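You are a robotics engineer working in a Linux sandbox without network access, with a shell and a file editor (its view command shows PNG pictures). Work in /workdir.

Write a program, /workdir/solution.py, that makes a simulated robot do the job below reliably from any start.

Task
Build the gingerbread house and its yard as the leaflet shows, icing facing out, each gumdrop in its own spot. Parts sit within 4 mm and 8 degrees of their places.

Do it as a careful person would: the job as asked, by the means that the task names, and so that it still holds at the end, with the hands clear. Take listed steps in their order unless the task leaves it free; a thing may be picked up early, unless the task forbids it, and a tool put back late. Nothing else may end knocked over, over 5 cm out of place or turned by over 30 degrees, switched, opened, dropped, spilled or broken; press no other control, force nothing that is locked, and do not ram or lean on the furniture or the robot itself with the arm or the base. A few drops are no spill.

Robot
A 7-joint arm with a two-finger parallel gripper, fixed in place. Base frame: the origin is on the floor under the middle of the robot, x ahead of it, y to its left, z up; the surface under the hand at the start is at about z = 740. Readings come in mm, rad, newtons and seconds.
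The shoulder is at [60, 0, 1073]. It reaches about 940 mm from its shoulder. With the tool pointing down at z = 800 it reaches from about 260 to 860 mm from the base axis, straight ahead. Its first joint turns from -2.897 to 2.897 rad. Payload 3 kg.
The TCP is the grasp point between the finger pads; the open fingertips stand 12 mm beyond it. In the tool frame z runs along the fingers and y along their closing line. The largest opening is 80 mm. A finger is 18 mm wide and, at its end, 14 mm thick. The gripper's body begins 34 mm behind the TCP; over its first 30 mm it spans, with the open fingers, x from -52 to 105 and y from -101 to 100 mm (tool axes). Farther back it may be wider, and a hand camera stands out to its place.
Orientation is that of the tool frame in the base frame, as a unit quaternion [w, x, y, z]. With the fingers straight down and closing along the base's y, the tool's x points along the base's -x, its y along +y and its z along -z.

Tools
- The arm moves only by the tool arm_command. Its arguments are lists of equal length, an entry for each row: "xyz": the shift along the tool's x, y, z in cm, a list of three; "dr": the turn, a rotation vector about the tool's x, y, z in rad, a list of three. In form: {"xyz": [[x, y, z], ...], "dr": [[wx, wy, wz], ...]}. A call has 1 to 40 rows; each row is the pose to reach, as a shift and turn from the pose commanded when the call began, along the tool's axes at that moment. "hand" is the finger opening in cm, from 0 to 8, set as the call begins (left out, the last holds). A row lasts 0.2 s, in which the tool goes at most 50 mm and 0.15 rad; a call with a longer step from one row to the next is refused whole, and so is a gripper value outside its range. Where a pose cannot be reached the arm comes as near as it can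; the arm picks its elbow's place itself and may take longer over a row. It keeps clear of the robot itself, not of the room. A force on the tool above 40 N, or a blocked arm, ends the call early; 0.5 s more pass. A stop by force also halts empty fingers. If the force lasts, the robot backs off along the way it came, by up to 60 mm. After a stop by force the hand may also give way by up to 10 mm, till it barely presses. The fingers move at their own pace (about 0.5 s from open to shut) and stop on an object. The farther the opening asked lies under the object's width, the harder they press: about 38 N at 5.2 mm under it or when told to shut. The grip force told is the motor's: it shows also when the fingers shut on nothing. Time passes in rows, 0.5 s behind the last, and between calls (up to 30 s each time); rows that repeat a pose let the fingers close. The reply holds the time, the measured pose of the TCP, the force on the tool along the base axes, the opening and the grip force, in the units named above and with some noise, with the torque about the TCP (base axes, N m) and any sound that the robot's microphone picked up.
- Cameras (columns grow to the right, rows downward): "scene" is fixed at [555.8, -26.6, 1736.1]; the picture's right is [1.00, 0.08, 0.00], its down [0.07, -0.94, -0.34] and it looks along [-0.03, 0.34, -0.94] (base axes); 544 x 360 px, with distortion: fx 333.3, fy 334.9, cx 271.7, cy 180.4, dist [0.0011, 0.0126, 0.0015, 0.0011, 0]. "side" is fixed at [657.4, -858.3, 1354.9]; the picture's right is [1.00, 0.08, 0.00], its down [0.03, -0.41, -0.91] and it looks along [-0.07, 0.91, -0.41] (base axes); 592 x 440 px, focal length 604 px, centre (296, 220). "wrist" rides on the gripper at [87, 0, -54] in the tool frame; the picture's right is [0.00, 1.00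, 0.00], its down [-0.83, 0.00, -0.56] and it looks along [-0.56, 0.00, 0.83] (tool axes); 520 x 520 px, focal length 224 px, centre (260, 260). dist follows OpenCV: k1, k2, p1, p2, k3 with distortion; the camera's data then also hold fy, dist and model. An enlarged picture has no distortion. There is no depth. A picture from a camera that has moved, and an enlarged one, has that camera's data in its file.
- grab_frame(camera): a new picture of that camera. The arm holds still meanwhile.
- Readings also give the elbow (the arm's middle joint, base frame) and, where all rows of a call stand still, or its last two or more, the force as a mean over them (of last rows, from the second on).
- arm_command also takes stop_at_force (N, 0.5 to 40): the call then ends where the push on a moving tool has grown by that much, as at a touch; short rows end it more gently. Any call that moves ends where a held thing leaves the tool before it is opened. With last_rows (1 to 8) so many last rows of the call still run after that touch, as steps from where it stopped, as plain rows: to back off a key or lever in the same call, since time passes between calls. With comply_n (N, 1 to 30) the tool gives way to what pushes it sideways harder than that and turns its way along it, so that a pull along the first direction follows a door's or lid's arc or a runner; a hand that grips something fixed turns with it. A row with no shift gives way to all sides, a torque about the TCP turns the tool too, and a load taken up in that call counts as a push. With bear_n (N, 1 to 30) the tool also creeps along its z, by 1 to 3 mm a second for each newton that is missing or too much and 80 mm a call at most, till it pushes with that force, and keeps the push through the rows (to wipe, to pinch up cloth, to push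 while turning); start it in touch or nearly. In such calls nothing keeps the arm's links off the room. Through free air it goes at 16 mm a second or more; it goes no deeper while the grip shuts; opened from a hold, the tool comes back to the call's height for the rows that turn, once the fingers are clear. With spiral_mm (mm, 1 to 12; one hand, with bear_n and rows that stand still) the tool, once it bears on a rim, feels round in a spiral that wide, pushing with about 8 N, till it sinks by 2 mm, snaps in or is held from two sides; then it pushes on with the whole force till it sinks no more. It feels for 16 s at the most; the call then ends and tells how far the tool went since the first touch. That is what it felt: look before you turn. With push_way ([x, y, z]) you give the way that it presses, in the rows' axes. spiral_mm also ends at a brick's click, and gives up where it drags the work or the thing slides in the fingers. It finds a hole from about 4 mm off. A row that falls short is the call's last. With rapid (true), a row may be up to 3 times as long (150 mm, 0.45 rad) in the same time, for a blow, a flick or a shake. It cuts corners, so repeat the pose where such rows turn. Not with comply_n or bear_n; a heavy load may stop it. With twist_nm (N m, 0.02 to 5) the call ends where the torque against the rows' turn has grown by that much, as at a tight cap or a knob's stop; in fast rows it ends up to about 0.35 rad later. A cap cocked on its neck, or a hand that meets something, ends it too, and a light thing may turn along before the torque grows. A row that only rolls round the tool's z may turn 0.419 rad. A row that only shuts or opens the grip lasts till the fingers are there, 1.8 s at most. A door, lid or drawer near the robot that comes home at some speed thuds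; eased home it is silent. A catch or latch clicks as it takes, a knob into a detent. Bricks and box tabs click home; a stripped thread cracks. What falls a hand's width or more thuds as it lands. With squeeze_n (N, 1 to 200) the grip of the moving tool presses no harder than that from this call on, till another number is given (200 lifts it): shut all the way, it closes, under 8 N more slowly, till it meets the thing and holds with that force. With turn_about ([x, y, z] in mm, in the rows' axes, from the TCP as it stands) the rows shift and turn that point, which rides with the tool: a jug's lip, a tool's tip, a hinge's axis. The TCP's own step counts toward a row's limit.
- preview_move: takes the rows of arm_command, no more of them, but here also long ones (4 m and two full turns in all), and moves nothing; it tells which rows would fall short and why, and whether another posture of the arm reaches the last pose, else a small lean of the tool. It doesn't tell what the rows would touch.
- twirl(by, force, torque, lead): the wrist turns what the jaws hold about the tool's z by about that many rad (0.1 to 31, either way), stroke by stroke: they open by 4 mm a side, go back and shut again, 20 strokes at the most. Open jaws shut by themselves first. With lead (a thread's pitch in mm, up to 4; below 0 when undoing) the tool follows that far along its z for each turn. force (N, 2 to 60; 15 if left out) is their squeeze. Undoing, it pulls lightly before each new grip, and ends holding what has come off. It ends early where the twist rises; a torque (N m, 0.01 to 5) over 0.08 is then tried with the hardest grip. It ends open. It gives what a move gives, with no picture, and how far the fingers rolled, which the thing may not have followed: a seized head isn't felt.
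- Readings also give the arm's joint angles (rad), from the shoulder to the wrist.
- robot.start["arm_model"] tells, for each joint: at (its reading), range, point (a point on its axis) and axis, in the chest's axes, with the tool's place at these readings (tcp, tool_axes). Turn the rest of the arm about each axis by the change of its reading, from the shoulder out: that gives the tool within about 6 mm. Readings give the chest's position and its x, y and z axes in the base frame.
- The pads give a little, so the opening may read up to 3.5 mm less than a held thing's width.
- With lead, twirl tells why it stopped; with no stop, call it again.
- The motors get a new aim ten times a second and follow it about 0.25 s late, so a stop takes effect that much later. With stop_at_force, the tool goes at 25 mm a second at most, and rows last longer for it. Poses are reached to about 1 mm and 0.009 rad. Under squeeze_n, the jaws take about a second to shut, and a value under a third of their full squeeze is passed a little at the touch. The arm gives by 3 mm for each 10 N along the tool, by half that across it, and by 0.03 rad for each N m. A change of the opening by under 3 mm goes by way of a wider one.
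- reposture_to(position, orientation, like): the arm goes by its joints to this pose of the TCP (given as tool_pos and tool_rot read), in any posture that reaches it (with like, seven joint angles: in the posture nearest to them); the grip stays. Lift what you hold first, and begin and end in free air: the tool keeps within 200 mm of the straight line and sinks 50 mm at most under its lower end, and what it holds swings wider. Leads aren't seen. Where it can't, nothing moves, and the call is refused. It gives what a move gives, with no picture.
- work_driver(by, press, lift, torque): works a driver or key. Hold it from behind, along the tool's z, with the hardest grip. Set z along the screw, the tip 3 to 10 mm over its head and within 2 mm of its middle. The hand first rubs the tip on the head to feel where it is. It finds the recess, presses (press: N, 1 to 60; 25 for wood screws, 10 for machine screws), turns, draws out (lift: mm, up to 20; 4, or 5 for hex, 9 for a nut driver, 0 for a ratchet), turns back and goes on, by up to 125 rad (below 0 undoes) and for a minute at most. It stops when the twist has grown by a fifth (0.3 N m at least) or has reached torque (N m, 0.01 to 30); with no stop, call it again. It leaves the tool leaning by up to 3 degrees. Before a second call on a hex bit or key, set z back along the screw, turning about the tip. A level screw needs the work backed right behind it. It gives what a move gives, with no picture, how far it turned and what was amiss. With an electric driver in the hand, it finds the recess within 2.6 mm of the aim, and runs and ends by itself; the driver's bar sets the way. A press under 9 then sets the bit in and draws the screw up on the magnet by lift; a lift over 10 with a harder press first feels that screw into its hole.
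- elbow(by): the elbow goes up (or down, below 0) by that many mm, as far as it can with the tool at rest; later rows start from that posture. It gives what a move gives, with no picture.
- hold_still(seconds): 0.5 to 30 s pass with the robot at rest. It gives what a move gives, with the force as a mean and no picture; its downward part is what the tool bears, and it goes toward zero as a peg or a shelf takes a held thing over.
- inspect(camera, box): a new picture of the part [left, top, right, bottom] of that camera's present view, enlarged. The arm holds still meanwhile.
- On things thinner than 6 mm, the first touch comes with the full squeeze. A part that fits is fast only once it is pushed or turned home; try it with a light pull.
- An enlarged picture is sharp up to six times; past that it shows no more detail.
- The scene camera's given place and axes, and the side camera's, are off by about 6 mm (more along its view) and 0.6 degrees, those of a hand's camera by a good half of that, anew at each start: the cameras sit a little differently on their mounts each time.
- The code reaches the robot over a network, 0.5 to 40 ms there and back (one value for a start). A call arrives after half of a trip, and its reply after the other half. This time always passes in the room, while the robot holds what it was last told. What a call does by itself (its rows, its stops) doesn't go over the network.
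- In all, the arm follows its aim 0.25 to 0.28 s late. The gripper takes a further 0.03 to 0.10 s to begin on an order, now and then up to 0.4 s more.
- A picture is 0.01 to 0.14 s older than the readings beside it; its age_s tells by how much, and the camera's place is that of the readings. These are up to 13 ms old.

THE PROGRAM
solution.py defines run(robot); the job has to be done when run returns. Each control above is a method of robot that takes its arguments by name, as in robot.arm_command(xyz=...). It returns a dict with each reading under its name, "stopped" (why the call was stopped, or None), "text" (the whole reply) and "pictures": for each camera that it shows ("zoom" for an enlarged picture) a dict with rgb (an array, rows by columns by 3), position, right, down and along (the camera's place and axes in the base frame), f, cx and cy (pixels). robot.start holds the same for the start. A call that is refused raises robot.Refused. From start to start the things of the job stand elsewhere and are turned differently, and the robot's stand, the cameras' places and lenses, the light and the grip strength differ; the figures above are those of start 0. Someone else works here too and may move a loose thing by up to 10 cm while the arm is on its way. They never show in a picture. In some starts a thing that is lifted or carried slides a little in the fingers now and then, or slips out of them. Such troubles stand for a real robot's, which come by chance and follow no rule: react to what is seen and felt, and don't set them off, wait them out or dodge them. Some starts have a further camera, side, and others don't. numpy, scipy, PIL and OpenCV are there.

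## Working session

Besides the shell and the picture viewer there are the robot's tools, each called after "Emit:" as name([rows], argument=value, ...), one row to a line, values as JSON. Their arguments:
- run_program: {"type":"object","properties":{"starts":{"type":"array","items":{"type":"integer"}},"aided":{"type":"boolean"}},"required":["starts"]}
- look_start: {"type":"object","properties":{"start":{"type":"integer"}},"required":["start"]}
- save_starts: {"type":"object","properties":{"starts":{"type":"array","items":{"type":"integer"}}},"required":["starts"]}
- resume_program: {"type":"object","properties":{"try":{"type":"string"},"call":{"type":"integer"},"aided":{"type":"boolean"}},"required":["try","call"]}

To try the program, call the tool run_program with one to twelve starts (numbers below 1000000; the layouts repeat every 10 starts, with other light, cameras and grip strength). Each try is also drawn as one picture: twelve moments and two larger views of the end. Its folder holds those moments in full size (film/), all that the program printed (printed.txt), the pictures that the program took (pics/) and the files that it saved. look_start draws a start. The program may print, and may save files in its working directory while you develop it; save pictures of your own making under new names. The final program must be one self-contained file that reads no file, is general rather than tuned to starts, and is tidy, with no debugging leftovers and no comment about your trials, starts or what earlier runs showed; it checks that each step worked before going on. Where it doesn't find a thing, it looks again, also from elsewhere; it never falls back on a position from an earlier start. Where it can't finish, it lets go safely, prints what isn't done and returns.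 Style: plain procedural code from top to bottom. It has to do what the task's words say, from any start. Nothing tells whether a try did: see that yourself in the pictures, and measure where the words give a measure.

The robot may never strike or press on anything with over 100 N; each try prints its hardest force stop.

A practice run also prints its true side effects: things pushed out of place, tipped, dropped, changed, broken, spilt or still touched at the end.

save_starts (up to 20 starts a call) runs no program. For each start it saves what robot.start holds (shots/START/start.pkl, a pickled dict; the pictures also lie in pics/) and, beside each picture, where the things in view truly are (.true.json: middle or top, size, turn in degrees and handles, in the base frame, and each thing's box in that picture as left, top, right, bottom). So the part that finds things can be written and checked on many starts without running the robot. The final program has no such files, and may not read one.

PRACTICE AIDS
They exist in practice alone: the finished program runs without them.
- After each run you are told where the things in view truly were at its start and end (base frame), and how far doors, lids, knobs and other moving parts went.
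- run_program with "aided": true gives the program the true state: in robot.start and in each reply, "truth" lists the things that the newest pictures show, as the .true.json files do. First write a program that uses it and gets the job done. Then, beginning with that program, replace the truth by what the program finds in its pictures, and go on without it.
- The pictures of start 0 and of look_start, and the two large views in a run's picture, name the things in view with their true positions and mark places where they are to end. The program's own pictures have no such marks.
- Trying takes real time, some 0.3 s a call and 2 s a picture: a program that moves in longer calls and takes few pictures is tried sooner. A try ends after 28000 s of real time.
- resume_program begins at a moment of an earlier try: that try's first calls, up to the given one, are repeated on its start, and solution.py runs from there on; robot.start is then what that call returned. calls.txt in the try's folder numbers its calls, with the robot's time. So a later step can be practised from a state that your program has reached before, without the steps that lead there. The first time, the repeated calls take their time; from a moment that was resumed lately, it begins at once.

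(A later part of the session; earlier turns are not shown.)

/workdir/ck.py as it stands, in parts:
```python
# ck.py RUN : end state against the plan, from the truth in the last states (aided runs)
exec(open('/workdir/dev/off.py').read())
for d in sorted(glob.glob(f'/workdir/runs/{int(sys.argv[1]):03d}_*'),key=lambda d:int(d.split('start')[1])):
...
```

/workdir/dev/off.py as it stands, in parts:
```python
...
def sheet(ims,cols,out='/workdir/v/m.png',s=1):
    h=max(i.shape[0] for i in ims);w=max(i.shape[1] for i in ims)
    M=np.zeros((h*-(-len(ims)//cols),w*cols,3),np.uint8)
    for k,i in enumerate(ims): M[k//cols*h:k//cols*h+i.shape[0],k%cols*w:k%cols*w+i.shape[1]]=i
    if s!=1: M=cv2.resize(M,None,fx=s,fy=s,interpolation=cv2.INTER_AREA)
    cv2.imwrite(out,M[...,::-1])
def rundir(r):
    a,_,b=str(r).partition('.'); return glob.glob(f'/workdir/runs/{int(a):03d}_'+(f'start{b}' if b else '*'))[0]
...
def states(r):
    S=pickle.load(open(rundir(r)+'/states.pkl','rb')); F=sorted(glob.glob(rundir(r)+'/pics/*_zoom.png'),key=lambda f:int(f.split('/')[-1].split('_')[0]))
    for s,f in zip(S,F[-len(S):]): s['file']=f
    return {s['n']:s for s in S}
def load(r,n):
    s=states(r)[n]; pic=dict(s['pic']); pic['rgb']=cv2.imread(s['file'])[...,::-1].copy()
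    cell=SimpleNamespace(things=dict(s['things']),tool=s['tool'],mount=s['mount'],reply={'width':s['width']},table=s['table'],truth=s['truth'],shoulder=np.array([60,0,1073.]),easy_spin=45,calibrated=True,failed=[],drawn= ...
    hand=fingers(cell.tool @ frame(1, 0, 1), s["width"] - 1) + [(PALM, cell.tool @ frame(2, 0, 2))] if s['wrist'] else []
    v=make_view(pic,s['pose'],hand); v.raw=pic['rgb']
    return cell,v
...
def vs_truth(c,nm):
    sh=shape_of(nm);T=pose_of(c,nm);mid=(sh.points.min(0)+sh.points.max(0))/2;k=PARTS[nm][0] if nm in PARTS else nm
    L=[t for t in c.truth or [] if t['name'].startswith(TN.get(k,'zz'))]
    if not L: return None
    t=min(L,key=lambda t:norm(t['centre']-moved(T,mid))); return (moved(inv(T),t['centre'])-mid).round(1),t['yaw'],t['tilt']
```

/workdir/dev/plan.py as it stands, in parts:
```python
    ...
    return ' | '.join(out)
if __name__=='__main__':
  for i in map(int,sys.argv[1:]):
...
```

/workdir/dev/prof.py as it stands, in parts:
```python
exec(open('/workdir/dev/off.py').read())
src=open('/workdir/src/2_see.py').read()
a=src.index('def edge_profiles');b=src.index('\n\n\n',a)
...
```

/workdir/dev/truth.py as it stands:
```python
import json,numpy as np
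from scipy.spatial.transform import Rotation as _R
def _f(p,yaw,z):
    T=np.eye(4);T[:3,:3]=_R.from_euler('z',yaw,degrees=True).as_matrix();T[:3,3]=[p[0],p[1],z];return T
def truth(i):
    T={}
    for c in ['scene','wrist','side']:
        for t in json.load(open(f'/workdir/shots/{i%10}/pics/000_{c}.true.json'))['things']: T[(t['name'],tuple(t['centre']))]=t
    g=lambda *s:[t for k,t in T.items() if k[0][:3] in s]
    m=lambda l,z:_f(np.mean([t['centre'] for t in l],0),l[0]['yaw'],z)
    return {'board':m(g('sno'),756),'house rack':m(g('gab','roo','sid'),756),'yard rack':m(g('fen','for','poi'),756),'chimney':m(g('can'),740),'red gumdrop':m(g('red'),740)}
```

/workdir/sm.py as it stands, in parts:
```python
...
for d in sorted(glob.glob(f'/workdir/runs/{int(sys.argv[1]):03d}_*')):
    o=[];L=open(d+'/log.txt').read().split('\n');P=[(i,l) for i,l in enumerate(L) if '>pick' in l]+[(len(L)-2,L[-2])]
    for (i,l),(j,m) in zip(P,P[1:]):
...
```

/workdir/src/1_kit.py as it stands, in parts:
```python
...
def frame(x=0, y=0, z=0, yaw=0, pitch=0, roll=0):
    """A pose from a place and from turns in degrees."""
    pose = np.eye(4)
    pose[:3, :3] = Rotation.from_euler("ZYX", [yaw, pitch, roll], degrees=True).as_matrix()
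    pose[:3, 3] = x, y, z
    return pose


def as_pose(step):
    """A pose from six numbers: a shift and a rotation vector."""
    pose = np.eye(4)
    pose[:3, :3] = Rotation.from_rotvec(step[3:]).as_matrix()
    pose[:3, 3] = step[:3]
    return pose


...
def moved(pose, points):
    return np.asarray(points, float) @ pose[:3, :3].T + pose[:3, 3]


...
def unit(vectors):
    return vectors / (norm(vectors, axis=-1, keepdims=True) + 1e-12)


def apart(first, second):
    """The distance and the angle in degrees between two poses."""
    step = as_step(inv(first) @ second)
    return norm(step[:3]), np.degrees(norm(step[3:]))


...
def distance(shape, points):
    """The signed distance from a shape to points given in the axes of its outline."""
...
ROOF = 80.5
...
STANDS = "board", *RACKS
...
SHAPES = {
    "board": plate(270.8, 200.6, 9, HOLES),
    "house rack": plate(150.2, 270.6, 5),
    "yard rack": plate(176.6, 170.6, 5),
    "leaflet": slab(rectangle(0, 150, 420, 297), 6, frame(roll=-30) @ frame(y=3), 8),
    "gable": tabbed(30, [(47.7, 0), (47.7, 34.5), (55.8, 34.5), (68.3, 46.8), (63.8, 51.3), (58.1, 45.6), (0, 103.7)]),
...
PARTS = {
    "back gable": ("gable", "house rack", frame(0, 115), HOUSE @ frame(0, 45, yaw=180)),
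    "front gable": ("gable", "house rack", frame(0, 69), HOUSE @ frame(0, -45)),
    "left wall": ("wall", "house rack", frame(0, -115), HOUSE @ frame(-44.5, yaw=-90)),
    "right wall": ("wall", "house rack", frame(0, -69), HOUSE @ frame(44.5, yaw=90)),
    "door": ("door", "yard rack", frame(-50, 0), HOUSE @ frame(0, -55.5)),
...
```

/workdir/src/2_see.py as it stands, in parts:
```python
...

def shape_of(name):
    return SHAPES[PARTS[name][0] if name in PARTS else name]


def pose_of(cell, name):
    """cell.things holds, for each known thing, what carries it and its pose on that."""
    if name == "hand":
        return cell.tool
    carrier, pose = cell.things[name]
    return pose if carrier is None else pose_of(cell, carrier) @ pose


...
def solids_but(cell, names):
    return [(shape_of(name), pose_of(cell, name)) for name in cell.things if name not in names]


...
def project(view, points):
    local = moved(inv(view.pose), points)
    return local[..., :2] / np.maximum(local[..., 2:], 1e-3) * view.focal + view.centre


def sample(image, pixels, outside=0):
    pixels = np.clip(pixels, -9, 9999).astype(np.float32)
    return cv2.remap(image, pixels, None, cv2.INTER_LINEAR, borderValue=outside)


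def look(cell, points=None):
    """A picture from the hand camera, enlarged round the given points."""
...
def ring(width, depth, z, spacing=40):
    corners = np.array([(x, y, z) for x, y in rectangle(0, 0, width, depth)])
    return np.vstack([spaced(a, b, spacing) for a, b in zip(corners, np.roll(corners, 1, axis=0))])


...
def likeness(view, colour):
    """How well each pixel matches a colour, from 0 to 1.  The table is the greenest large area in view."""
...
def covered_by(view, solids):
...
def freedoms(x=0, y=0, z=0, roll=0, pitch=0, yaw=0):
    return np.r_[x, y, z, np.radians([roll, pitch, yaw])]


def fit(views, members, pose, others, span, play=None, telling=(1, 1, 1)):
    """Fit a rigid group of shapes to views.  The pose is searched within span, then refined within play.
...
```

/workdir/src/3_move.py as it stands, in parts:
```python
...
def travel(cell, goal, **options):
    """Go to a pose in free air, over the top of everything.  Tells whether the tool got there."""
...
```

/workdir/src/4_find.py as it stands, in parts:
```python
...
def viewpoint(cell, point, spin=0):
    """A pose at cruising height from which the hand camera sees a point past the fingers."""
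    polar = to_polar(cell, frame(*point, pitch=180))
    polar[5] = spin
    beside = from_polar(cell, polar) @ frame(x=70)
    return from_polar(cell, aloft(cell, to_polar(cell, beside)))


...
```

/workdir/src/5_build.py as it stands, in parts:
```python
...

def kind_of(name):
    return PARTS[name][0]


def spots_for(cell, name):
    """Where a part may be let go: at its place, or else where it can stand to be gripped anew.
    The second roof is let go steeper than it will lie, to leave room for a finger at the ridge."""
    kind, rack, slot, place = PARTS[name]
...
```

```bash
cd /workdir && cat > dev/dr.py <<'E'
exec(open('/workdir/dev/off.py').read())
import re
def drops(runs=('18.2','18.6','18.9','18.14')):
    for r in runs:
        for l in open(rundir(r)+'/log.txt'):
            m=re.match(r' *(\d+) +DROP (.*) (\[.*\])',l)
            if m:
                N=[n for n in sorted(states(r)) if n>int(m[1])][:4];L=[load(r,n) for n in N]
                c=L[-1][0];c.truth=[t for x in L for t in x[0].truth]
                yield r,m[2],np.array(eval(m[3])),c,[x[1] for x in L]
if __name__=='__main__':
    ims=[]
    for r,nm,p,c,V in drops():
        u=project(V[1],p).astype(int).clip(130,390);im=(255*(V[1].raw[u[1]-130:u[1]+130,u[0]-130:u[0]+130]/255)**.7).astype(np.uint8).copy();cv2.putText(im,f'{r} {nm}',(3,14),0,.5,(255,0,255),1);ims.append(im)
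    sheet(ims,7,s=.85)
E
python3 dev/dr.py
```

```text
(no output)
```

View /workdir/v/m.png

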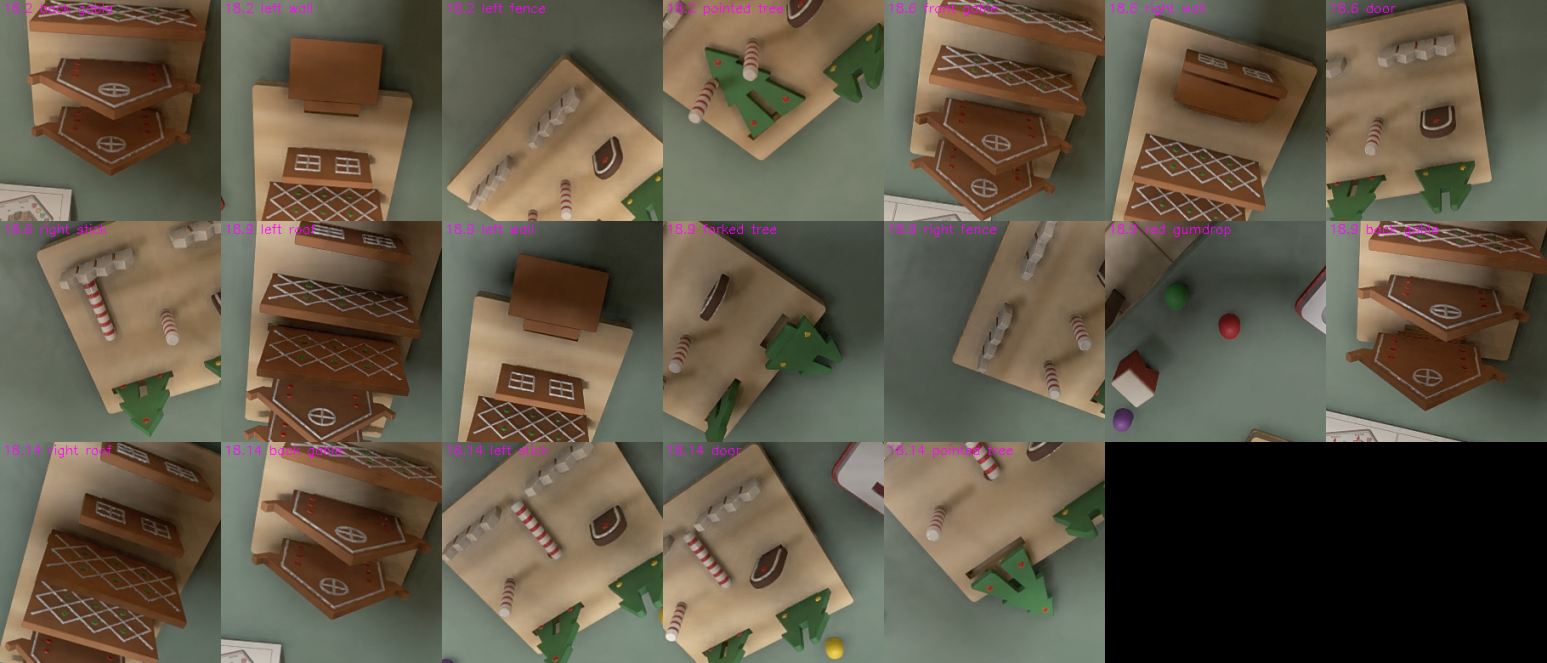

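```bash
cd /workdir && cat > dev/fg.py <<'E'
__name__='x'
exec(open('/workdir/dev/dr.py').read())
def foreground(cell, view):
    ground = likeness(view, "table")
    for stand in STANDS:
        inside = covered_by(view, [(SHAPES[stand], pose_of(cell, stand))])
        ground[inside] = likeness(view, "snow" if stand == "board" else "wood")[inside]
    return 1 - ground
ims=[]
for k,(r,nm,p,c,V) in enumerate(drops()):
    if k in (2,5,7,10,16):
        ims+=[cv2.resize(np.repeat((255*foreground(c,V[1])).astype(np.uint8)[...,None],3,2),(300,300),interpolation=cv2.INTER_AREA)]
sheet(ims,5)
E
python3 dev/fg.py
```

```text
(no output)
```

View /workdir/v/m.png

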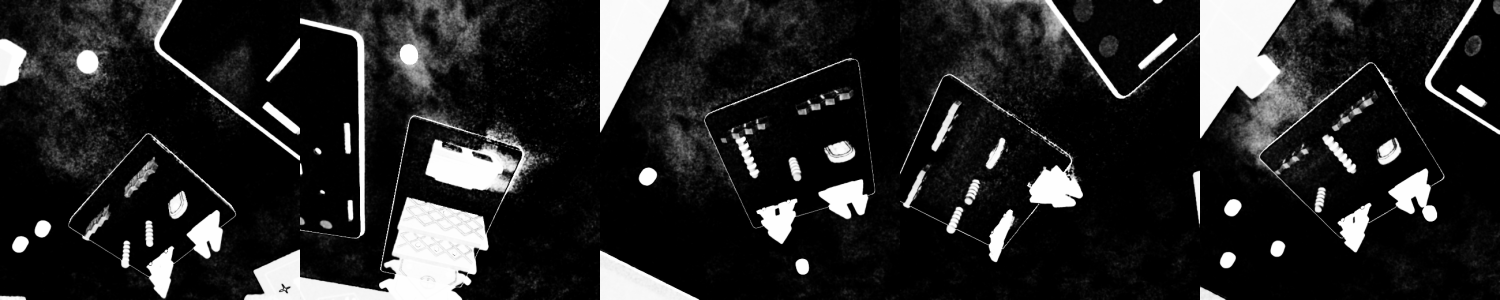

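```bash
cd /workdir && cat > src/4_stray.py <<'E'


# ---------------------------------------------------------------- finding a part that has fallen

ICED = "gable", "wall", "door", "roof"
NEARBY = 130    # how far round a point the views from all sides reach


def views_round(cell, point):
    views = []
    for spin in (-90, 0, 90, 180):
        travel(cell, viewpoint(cell, point, spin), hand=8)
        views.append(look(cell, point + ring(2 * NEARBY, 2 * NEARBY, 0)))
    return views


def foreground(cell, name, view):
    """How likely each pixel is to show a lost part: it is no bare table or stand, no known thing, and no part
    of what reaches out of the picture, as the floor does."""
    bare = likeness(view, "table")
    for stand in STANDS:
        inside = covered_by(view, [(SHAPES[stand], pose_of(cell, stand))])
        bare[inside] = likeness(view, "snow" if stand == "board" else "wood")[inside]
    odd = np.maximum(1 - bare, likeness(view, "cream")) if kind_of(name) == "fence" else 1 - bare
    odd = ndimage.grey_opening(ndimage.grey_closing(odd, 3), 5)
    known = covered_by(view, solids_but(cell, [name, *STANDS]) + view.hand)
    blobs = ndimage.label(ndimage.binary_opening((odd > 0.8) & ~known, iterations=6))[0]
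    outer = np.isin(blobs, np.r_[blobs[8], blobs[-9], blobs[:, 8], blobs[:, -9]]) & (blobs > 0)
    return cv2.GaussianBlur(np.where(known, 0.6 * odd, odd * ~outer), (0, 0), 2)


def silhouette_fits(cell, name, views, point):
    """Poses round a point at which a part fills the foreground of all views, the best first, with their scores."""
    masks = [foreground(cell, name, view) for view in views]
    random, points = np.random.default_rng(0), shape_of(name).points
    middle = (points.min(0) + points.max(0)) / 2
    body = (random.choice(points, 80) - middle) * random.uniform(0.2, 1, (80, 1)) ** 0.3

    def filled(places):
        return np.mean([sample(mask, project(view, places), 0.3) for mask, view in zip(masks, views)], axis=(0, 2))

    places = random.uniform((-NEARBY, -NEARBY, 0), (NEARBY, NEARBY, 120), (30000, 3)) + [*point[:2], cell.table]
    places = places[np.argsort(-filled(places[:, None] + 0.3 * body[:10]))[:300]]
    turns, scores = Rotation.random(300, random).as_matrix(), np.zeros(300)
    for stride in np.geomspace(15, 0.7, 150):
        new_places = places + random.normal(0, stride / 2, (300, 3))
        new_turns = Rotation.from_rotvec(random.normal(0, stride / 40, (300, 3))).as_matrix() @ turns
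        new_scores = filled(body @ new_turns.transpose(0, 2, 1) + new_places[:, None])
        better = new_scores > scores
        places[better], turns[better], scores[better] = new_places[better], new_turns[better], new_scores[better]
    for _ in range(4):
        best = scores.argmax()
        pose = as_pose(np.r_[places[best], Rotation.from_matrix(turns[best]).as_rotvec()])
        for flip in (0, 180):
            yield pose @ frame(pitch=flip) @ frame(*-middle)
        scores[(norm(places - places[best], axis=1) < 8) & (abs(turns[:, :, 2] @ pose[:3, 2]) > 0.95)] = 0


def icing_in_front(name, pose, views):
    """Whether the views show white lines on a cookie's front face rather than on its back."""
    shape, vote = shape_of(name), 0
    face = np.random.default_rng(0).uniform(shape.low, shape.high, (1500, 3)) * [1, 0, 1]
    face = moved(pose, face[distance(shape, face) < -3])
    for view in views:
        blue = sample(view.rgb[..., 2], project(view, face)[None])
        facing = unit(face[0] - view.pose[:3, 3]) @ pose[:3, 1]
        vote += facing ** 3 * (np.mean(blue > 1.7 * np.percentile(blue, 30)) - 0.06)
    return vote > 0


def fit_freely(cell, name, views, guess):
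    shape = shape_of(name)
    middle = frame(*(shape.points.min(0) + shape.points.max(0)) / 2)
    pose, others, turn = guess @ middle, solids_but(cell, [name]), 250 / norm(shape.high - shape.low)
    spin = 0 if shape.turned else turn
    for span in (freedoms(3, 3, 3), freedoms(0, 0, 0, 2 * turn, 2 * turn, 2 * spin), freedoms(2, 2, 2)):
        pose, share = fit(views, [(shape, inv(middle))], pose, others, span, freedoms(3, 3, 3, turn, turn, spin))
    return pose @ inv(middle), share
E
python3 - <<'E'
def sub(f,a,b):
    s=open(f).read(); assert s.count(a)==1,(f,a,s.count(a)); open(f,'w').write(s.replace(a,b))
sub('/workdir/src/5_build.py','''def kind_of(name):
    return PARTS[name][0]


''','')
sub('/workdir/src/2_see.py','''def shape_of(name):
    return SHAPES[PARTS[name][0] if name in PARTS else name]
''','''def kind_of(name):
    return PARTS[name][0] if name in PARTS else name


def shape_of(name):
    return SHAPES[kind_of(name)]
''')
E
cat > dev/st.py <<'E'
__name__='x'
exec(open('/workdir/dev/dr.py').read())
last=None
for r,nm,p,c,V in drops(sys.argv[1:]):
    if r!=last: found={};last=r
    c.things.update(found)
    t=time.time();G=list(silhouette_fits(c,nm,V,p));t1=time.time()-t
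    R=[fit_freely(c,nm,V,g) for g in G];k=int(np.argmax([x[1] for x in R]));pose=R[k][0]
    if kind_of(nm) in ICED and not icing_in_front(nm,pose,V): pose=pose@frame(yaw=180)
    found[nm]=c.things[nm]=None,pose
    print(r,nm,np.array([x[1] for x in R]),*vs_truth(c,nm),'me',round(np.degrees(np.arctan2(pose[1,0],pose[0,0]))),round(np.degrees(np.arccos(pose[2,2]))),'t',round(t1),round(time.time()-t),flush=True)
E
export OMP_NUM_THREADS=1; python3 dev/st.py 18.2 18.9 > /tmp/a & python3 dev/st.py 18.6 18.14; wait; cat /tmp/a
```

```text
18.6 front gable [0.78 0.26 0.32 0.24 0.34 0.33 0.31 0.28] [-0.4 -0.2 -0.3] -51.0 0 me -51 0 t 1 3
18.6 right wall [0.21 0.19 0.28 0.18 0.16 0.2  0.26 0.17] [  7.7 -14.1  10.1] -52.0 49 me 13 78 t 1 2
18.6 door [0.64 0.79 0.64 0.79 0.43 0.75 0.47 0.44] [-0.   0.3  0.6] -75.0 0 me 103 0 t 1 2
18.6 right stick [0.63 0.63 0.62 0.63 0.64 0.63 0.59 0.59] [ 0.1 -0.1  0. ] -74.0 90 me 107 89 t 1 2
18.14 right roof [0.26 0.26 0.33 0.33 0.43 0.43 0.27 0.27] [-17.8   3.4 -13. ] -48.0 0 me 39 90 t 1 2
18.14 back gable [0.81 0.22 0.34 0.26 0.43 0.26 0.31 0.29] [0.1 0.2 0.1] -47.0 0 me -47 0 t 1 3
18.14 left stick [0.58 0.58 0.48 0.48 0.45 0.45 0.67 0.68] [  3.6 119.9 -81.9] -53.0 90 me 140 92 t 1 2
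18.14 door [0.51 0.41 0.4  0.4  0.46 0.5  0.52 0.35] [ 12.4 -50.7 -32.5] -53.0 13 me 30 166 t 1 2
18.14 pointed tree [0.2  0.16 0.19 0.13 0.14 0.12 0.27 0.15] [ 5.6 -7.   0.8] -48.0 104 me 169 112 t 1 2
18.2 back gable [0.79 0.29 0.42 0.31 0.34 0.35 0.31 0.3 ] [-0.1  0.2  0.1] -43.0 0 me -43 0 t 1 3
18.2 left wall [0.15 0.19 0.22 0.16 0.15 0.2  0.13 0.13] [17.8  7.3 -7. ] -43.0 111 me 11 110 t 1 2
18.2 left fence [0.65 0.37 0.36 0.37 0.32 0.34 0.39 0.37] [ 0.2 -0.7 -0.2] -34.0 0 me -34 1 t 1 2
18.2 pointed tree [0.2  0.17 0.17 0.15 0.19 0.19 0.41 0.21] [-5.9 10.7  1.5] -39.0 90 me -48 78 t 1 2
18.9 left roof [0.33 0.33 0.42 0.42 0.4  0.41 0.4  0.4 ] [27.6  1.3 10.1] -44.0 0 me -122 90 t 1 2
18.9 left wall [0.1  0.15 0.14 0.2  0.15 0.15 0.16 0.22] [-18.2  -8.   -7.1] -45.0 111 me -169 108 t 1 2
18.9 forked tree [0.2  0.12 0.16 0.17 0.17 0.1  0.16 0.11] [ -6.5  -5.2 -13.1] -22.0 110 me -96 32 t 1 2
18.9 right fence [0.47 0.44 0.76 0.47 0.31 0.35 0.39 0.34] [ 0.  -0.6 -0.3] -22.0 0 me 158 1 t 1 2
18.9 red gumdrop [0.78 0.95 0.78 0.95 0.78 0.95 0.52 0.78] [ 0.3 -0.4  0.7] 52.0 0 me 178 0 t 1 2
18.9 back gable [0.35 0.29 0.36 0.29 0.37 0.26 0.37 0.25] [-17.3  -0.   -8.7] -46.0 0 me -46 75 t 1 3
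```

```bash
cd /workdir && python3 - <<'E'
f='/workdir/src/4_stray.py';s=open(f).read()
a=s.index("def silhouette_fits");b=s.index("def icing_in_front")
s=s[:a]+'''def silhouette_fits(cell, name, views, point):
    """Some poses round a point at which a part matches the foreground of all views, found by a random descent."""
    masks, shape = [foreground(cell, name, view) for view in views], shape_of(name)
    random, middle, count = np.random.default_rng(0), (shape.low + shape.high) / 2, 600
    cloud = random.uniform(shape.low - 8, shape.high + 8, (4000, 3)) * [1, shape.turned, 1]
    depth = distance(shape, cloud)
    inner, outer = cloud[abs(depth + 2) < 1][:60] - middle, cloud[abs(depth - 6) < 2][:60] - middle

    def filled(places):
        return np.mean([sample(mask, project(view, places), 0.3) for mask, view in zip(masks, views)], axis=(0, 2))

    places = random.uniform((-NEARBY, -NEARBY, 0), (NEARBY, NEARBY, 60), (30000, 3)) + [*point[:2], cell.table]
    places = places[np.argsort(-filled(places[:, None] + 0.3 * inner[:10]))[:count]]
    turns, scores = Rotation.random(count, random).as_matrix(), np.full(count, -9.0)
    for stride in np.geomspace(30, 1, 400):
        steps = random.normal(0, stride, (count, 6)) * (random.random((count, 6)) < 0.4)
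        new_places = places + steps[:, :3] / 2
        new_turns = Rotation.from_rotvec(steps[:, 3:] / norm(shape.high - shape.low)).as_matrix() @ turns
        body, halo = (points @ new_turns.transpose(0, 2, 1) + new_places[:, None] for points in (inner, outer))
        unsupported = abs(body[..., 2].min(1) - cell.table - 11) - 9
        new_scores = filled(body) - 0.6 * filled(halo) - 0.02 * unsupported.clip(0)
        better = new_scores > scores
        places[better], turns[better], scores[better] = new_places[better], new_turns[better], new_scores[better]
    for _ in range(6):
        best = scores.argmax()
        pose = as_pose(np.r_[places[best], Rotation.from_matrix(turns[best]).as_rotvec()])
        for flip in (0, 180):
            yield pose @ frame(pitch=flip) @ frame(*-middle)
        scores[(norm(places - places[best], axis=1) < 8) & (abs(turns[:, :, 2] @ pose[:3, 2]) > 0.95)] = -9


'''+s[b:]
open(f,'w').write(s)
E
export OMP_NUM_THREADS=1; python3 dev/st.py 18.2 18.9 > /tmp/a & python3 dev/st.py 18.6 18.14; wait; cat /tmp/a
```

```text
18.6 front gable [0.36 0.19 0.78 0.26 0.28 0.27 0.34 0.32 0.32 0.29 0.27 0.28] [-0.4 -0.2 -0.3] -51.0 0 me -51 0 t 4 6
18.6 right wall [0.82 0.54 0.62 0.44 0.39 0.42 0.45 0.4  0.21 0.17 0.34 0.4 ] [ 0.2 -0.5 -0.7] -52.0 49 me -52 49 t 4 6
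18.6 door [0.64 0.79 0.63 0.79 0.52 0.44 0.79 0.5  0.48 0.78 0.63 0.49] [0.1 0.3 0.5] -75.0 0 me 103 0 t 4 6
18.6 right stick [0.65 0.63 0.59 0.6  0.6  0.61 0.61 0.61 0.59 0.59 0.4  0.42] [ 0.1  0.  -0.1] -74.0 90 me 106 89 t 4 5
18.14 right roof [0.6  0.6  0.38 0.38 0.33 0.33 0.3  0.3  0.26 0.26 0.37 0.37] [-0.5 -2.7  0.6] -48.0 0 me 132 176 t 4 6
18.14 back gable [0.81 0.23 0.37 0.27 0.43 0.24 0.43 0.3  0.24 0.41 0.27 0.3 ] [0.1 0.2 0.1] -47.0 0 me -47 0 t 4 6
18.14 left stick [0.6  0.6  0.47 0.47 0.84 0.84 0.88 0.88 0.89 0.89 0.82 0.8 ] [-115.    25.9  110.3] -53.0 90 me 151 90 t 4 5
18.14 door [0.49 0.47 0.6  0.8  0.51 0.8  0.38 0.48 0.3  0.36 0.57 0.79] [ 0.1 -0.4  0.6] -53.0 13 me 126 13 t 4 5
18.14 pointed tree [0.73 0.08 0.34 0.15 0.73 0.12 0.34 0.15 0.14 0.15 0.15 0.15] [-0.1 -0.4 -0.3] -48.0 104 me 132 104 t 4 6
18.2 back gable [0.67 0.28 0.32 0.26 0.38 0.25 0.24 0.18 0.24 0.3  0.42 0.36] [-0.2  0.3 -0. ] -43.0 0 me -43 0 t 4 7
18.2 left wall [0.75 0.49 0.66 0.48 0.75 0.49 0.24 0.29 0.2  0.76 0.29 0.3 ] [-0.1  0.6 -0.8] -43.0 111 me -43 110 t 4 6
18.2 left fence [0.65 0.34 0.26 0.28 0.31 0.29 0.26 0.3  0.27 0.24 0.24 0.26] [-0.2  0.7 -0.3] -34.0 0 me 146 0 t 4 6
18.2 pointed tree [0.74 0.17 0.74 0.15 0.74 0.21 0.74 0.13 0.39 0.17 0.31 0.2 ] [0.2 0.1 0.1] -39.0 90 me -39 91 t 4 6
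18.9 left roof [0.72 0.72 0.62 0.62 0.33 0.33 0.28 0.28 0.26 0.26 0.28 0.28] [ 0.5 -0.3  1.2] -44.0 0 me 136 180 t 4 6
18.9 left wall [0.74 0.48 0.75 0.43 0.24 0.31 0.43 0.28 0.74 0.35 0.24 0.28] [-0.3 -0.6  0.3] -45.0 111 me 135 111 t 4 6
18.9 forked tree [0.67 0.18 0.49 0.15 0.24 0.14 0.23 0.16 0.2  0.66 0.22 0.13] [0.6 0.4 0.2] -22.0 110 me 158 110 t 4 6
18.9 right fence [0.76 0.47 0.37 0.36 0.33 0.35 0.41 0.37 0.76 0.3  0.76 0.34] [-0.   0.6 -0.3] -22.0 0 me -22 1 t 4 5
18.9 red gumdrop [0.94 0.78 0.95 0.78 0.46 0.46 0.51 0.47 0.78 0.53 0.59 0.52] [ 0.5 -0.   0.7] 52.0 0 me 128 0 t 4 5
18.9 back gable [0.35 0.3  0.8  0.25 0.42 0.3  0.3  0.31 0.34 0.37 0.41 0.3 ] [0.2 0.1 0.1] -46.0 0 me -46 0 t 3 6
```

```bash
cd /workdir && python3 - <<'E'
f='/workdir/src/4_stray.py';s=open(f).read()
s=s.replace("yield pose @ frame(pitch=flip) @ frame(*-middle)","yield scores[best], pose @ frame(pitch=flip) @ frame(*-middle)")
s=s.replace('"""Some poses round a point at which a part matches the foreground of all views, found by a random descent."""','"""Scores and poses round a point at which a part matches the foreground of all views, by a random descent."""')
a=s.index("def icing_in_front");b=s.index("def fit_freely")
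s=s[:a]+'''def icing_vote(name, pose, views):
    """Above 0 if the views show white lines on a cookie's front or none on its back, else below."""
    shape, vote = shape_of(name), 0
    face = np.random.default_rng(0).uniform(shape.low, shape.high, (1500, 3)) * [1, 0, 1]
    face = moved(pose, face[distance(shape, face) < -2])
    for view in views:
        facing = unit(face[0] - view.pose[:3, 3]) @ pose[:3, 1]
        lines = view.rgb[..., 2] / (ndimage.grey_opening(view.rgb[..., 2], 11) + 4)
        white = sample(lines, project(view, face - 4 * np.sign(facing) * pose[:3, 1])[None]) > 1.4
        vote += facing ** 3 * np.clip(white.mean() / 0.05 - 1, -1, 1)
    return vote


'''+s[b:]+'''

def locate(cell, name, views, point, last):
    """The pose of a fallen part in views round a point, or None.  Of poses that look alike, the one turned least
    from its last pose is taken, unless the icing says otherwise."""
    fits = [(score, *fit_freely(cell, name, views, guess)) for score, guess in silhouette_fits(cell, name, views, point)]
    score, pose, share = max(fits, key=lambda found: found[0] + found[2])
    print(np.array([score, share]), end=" ")
    if score < 0.25 or share < 0.55:
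        return None
    if shape_of(name).turned:
        return pose @ frame(yaw=np.degrees(np.arctan2(pose[2, 1], pose[2, 0])))
    alike = [pose, pose @ frame(z=ROOF, pitch=180)] if kind_of(name) == "roof" else [pose]
    pose = min((pose @ frame(yaw=turn) for pose in alike for turn in (0, 180)), key=lambda pose: apart(pose, last)[1])
    print(round(icing_vote(name, pose, views), 2), end=" ")
    return pose @ frame(yaw=180) if kind_of(name) in ICED and icing_vote(name, pose, views) < -0.7 else pose
'''
open(f,'w').write(s)
E
cat > dev/st.py <<'E'
__name__='x'
exec(open('/workdir/dev/dr.py').read())
last=None
for r,nm,p,c,V in drops(sys.argv[1:]):
    if r!=last: found={};last=r
    c.things.update(found)
    pose=locate(c,nm,V,p,pose_of(c,PARTS[nm][1]) if PARTS[nm][1] else np.eye(4))
    if pose is None: print(r,nm,None);continue
    found[nm]=c.things[nm]=None,pose
    print(r,nm,*vs_truth(c,nm),'me',round(np.degrees(np.arctan2(pose[1,0],pose[0,0]))),round(np.degrees(np.arccos(pose[2,2]))),end=' absent: ')
    PARTS['ghost']=PARTS[nm];print(locate(c,'ghost',V,p,np.eye(4)) is None,flush=True)
E
export OMP_NUM_THREADS=1; python3 dev/st.py 18.2 18.9 > /tmp/a & python3 dev/st.py 18.6 18.14; wait; cat /tmp/a
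```

```text
[0.57 0.78] 0.02 18.6 front gable [-0.4 -0.2 -0.3] -51.0 0 me -51 0 absent: [0.4  0.79] 0.17 False
[0.67 0.82] 1.6 18.6 right wall [ 0.2 -0.5 -0.7] -52.0 49 me -52 49 absent: [0.46 0.87] 0.25 False
[0.65 0.79] -0.0 18.6 door [-0.1 -0.3  0.5] -75.0 0 me -77 0 absent: [0.44 0.41] True
[0.76 0.65] 18.6 right stick [ 0.  -0.1 -0.1] -74.0 90 me -164 89 absent: [0.47 0.64] False
[0.48 0.6 ] 0.15 18.14 right roof [ 0.5 -2.7 -0.6] -48.0 0 me -48 4 absent: [0.39 0.81] 0.14 False
[0.64 0.81] 0.14 18.14 back gable [0.1 0.2 0.1] -47.0 0 me -47 0 absent: [0.38 0.58] -0.39 False
[0.62 0.88] 18.14 left stick [  13.8 -117.1   92.8] -53.0 90 me 61 90 absent: [0.8 0.6] False
[0.68 0.8 ] 0.01 18.14 door [-0.1  0.4  0.6] -53.0 13 me -54 13 absent: [0.7  0.48] True
[0.95 0.73] -2.33 18.14 pointed tree [ 0.1  0.4 -0.3] -48.0 104 me -48 104 absent: [0.57 0.73] -2.33 False
[0.59 0.67] 0.08 18.2 back gable [-0.2  0.3 -0. ] -43.0 0 me -43 0 absent: [0.4  0.41] True
[0.89 0.75] 2.46 18.2 left wall [-0.1  0.5 -0.8] -43.0 111 me -43 111 absent: [0.53 0.75] 2.46 False
[0.67 0.65] 0.0 18.2 left fence [ 0.2 -0.7 -0.3] -34.0 0 me -34 0 absent: [0.48 0.47] True
[0.94 0.74] 1.89 18.2 pointed tree [0.2 0.2 0.1] -39.0 90 me -39 91 absent: [0.57 0.74] 1.89 False
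[0.58 0.72] 0.06 18.9 left roof [-0.5 -0.3 -1.2] -44.0 0 me -44 0 absent: [0.35 0.36] True
[0.89 0.74] 2.49 18.9 left wall [0.4 0.6 0.3] -45.0 111 me -45 110 absent: [0.52 0.74] 2.49 False
[0.93 0.67] -2.22 18.9 forked tree [-0.6 -0.4  0.2] -22.0 110 me -22 110 absent: [0.54 0.67] -2.22 False
[0.62 0.76] -0.09 18.9 right fence [-0.   0.6 -0.3] -22.0 0 me -22 1 absent: [0.49 0.37] True
[0.82 0.95] 18.9 red gumdrop [-0.5  0.1  0.7] 52.0 0 me -48 0 absent: [0.5  0.92] False
[0.64 0.8 ] 0.12 18.9 back gable [0.2 0.1 0.1] -46.0 0 me -46 0 absent: [0.4  0.39] True
```

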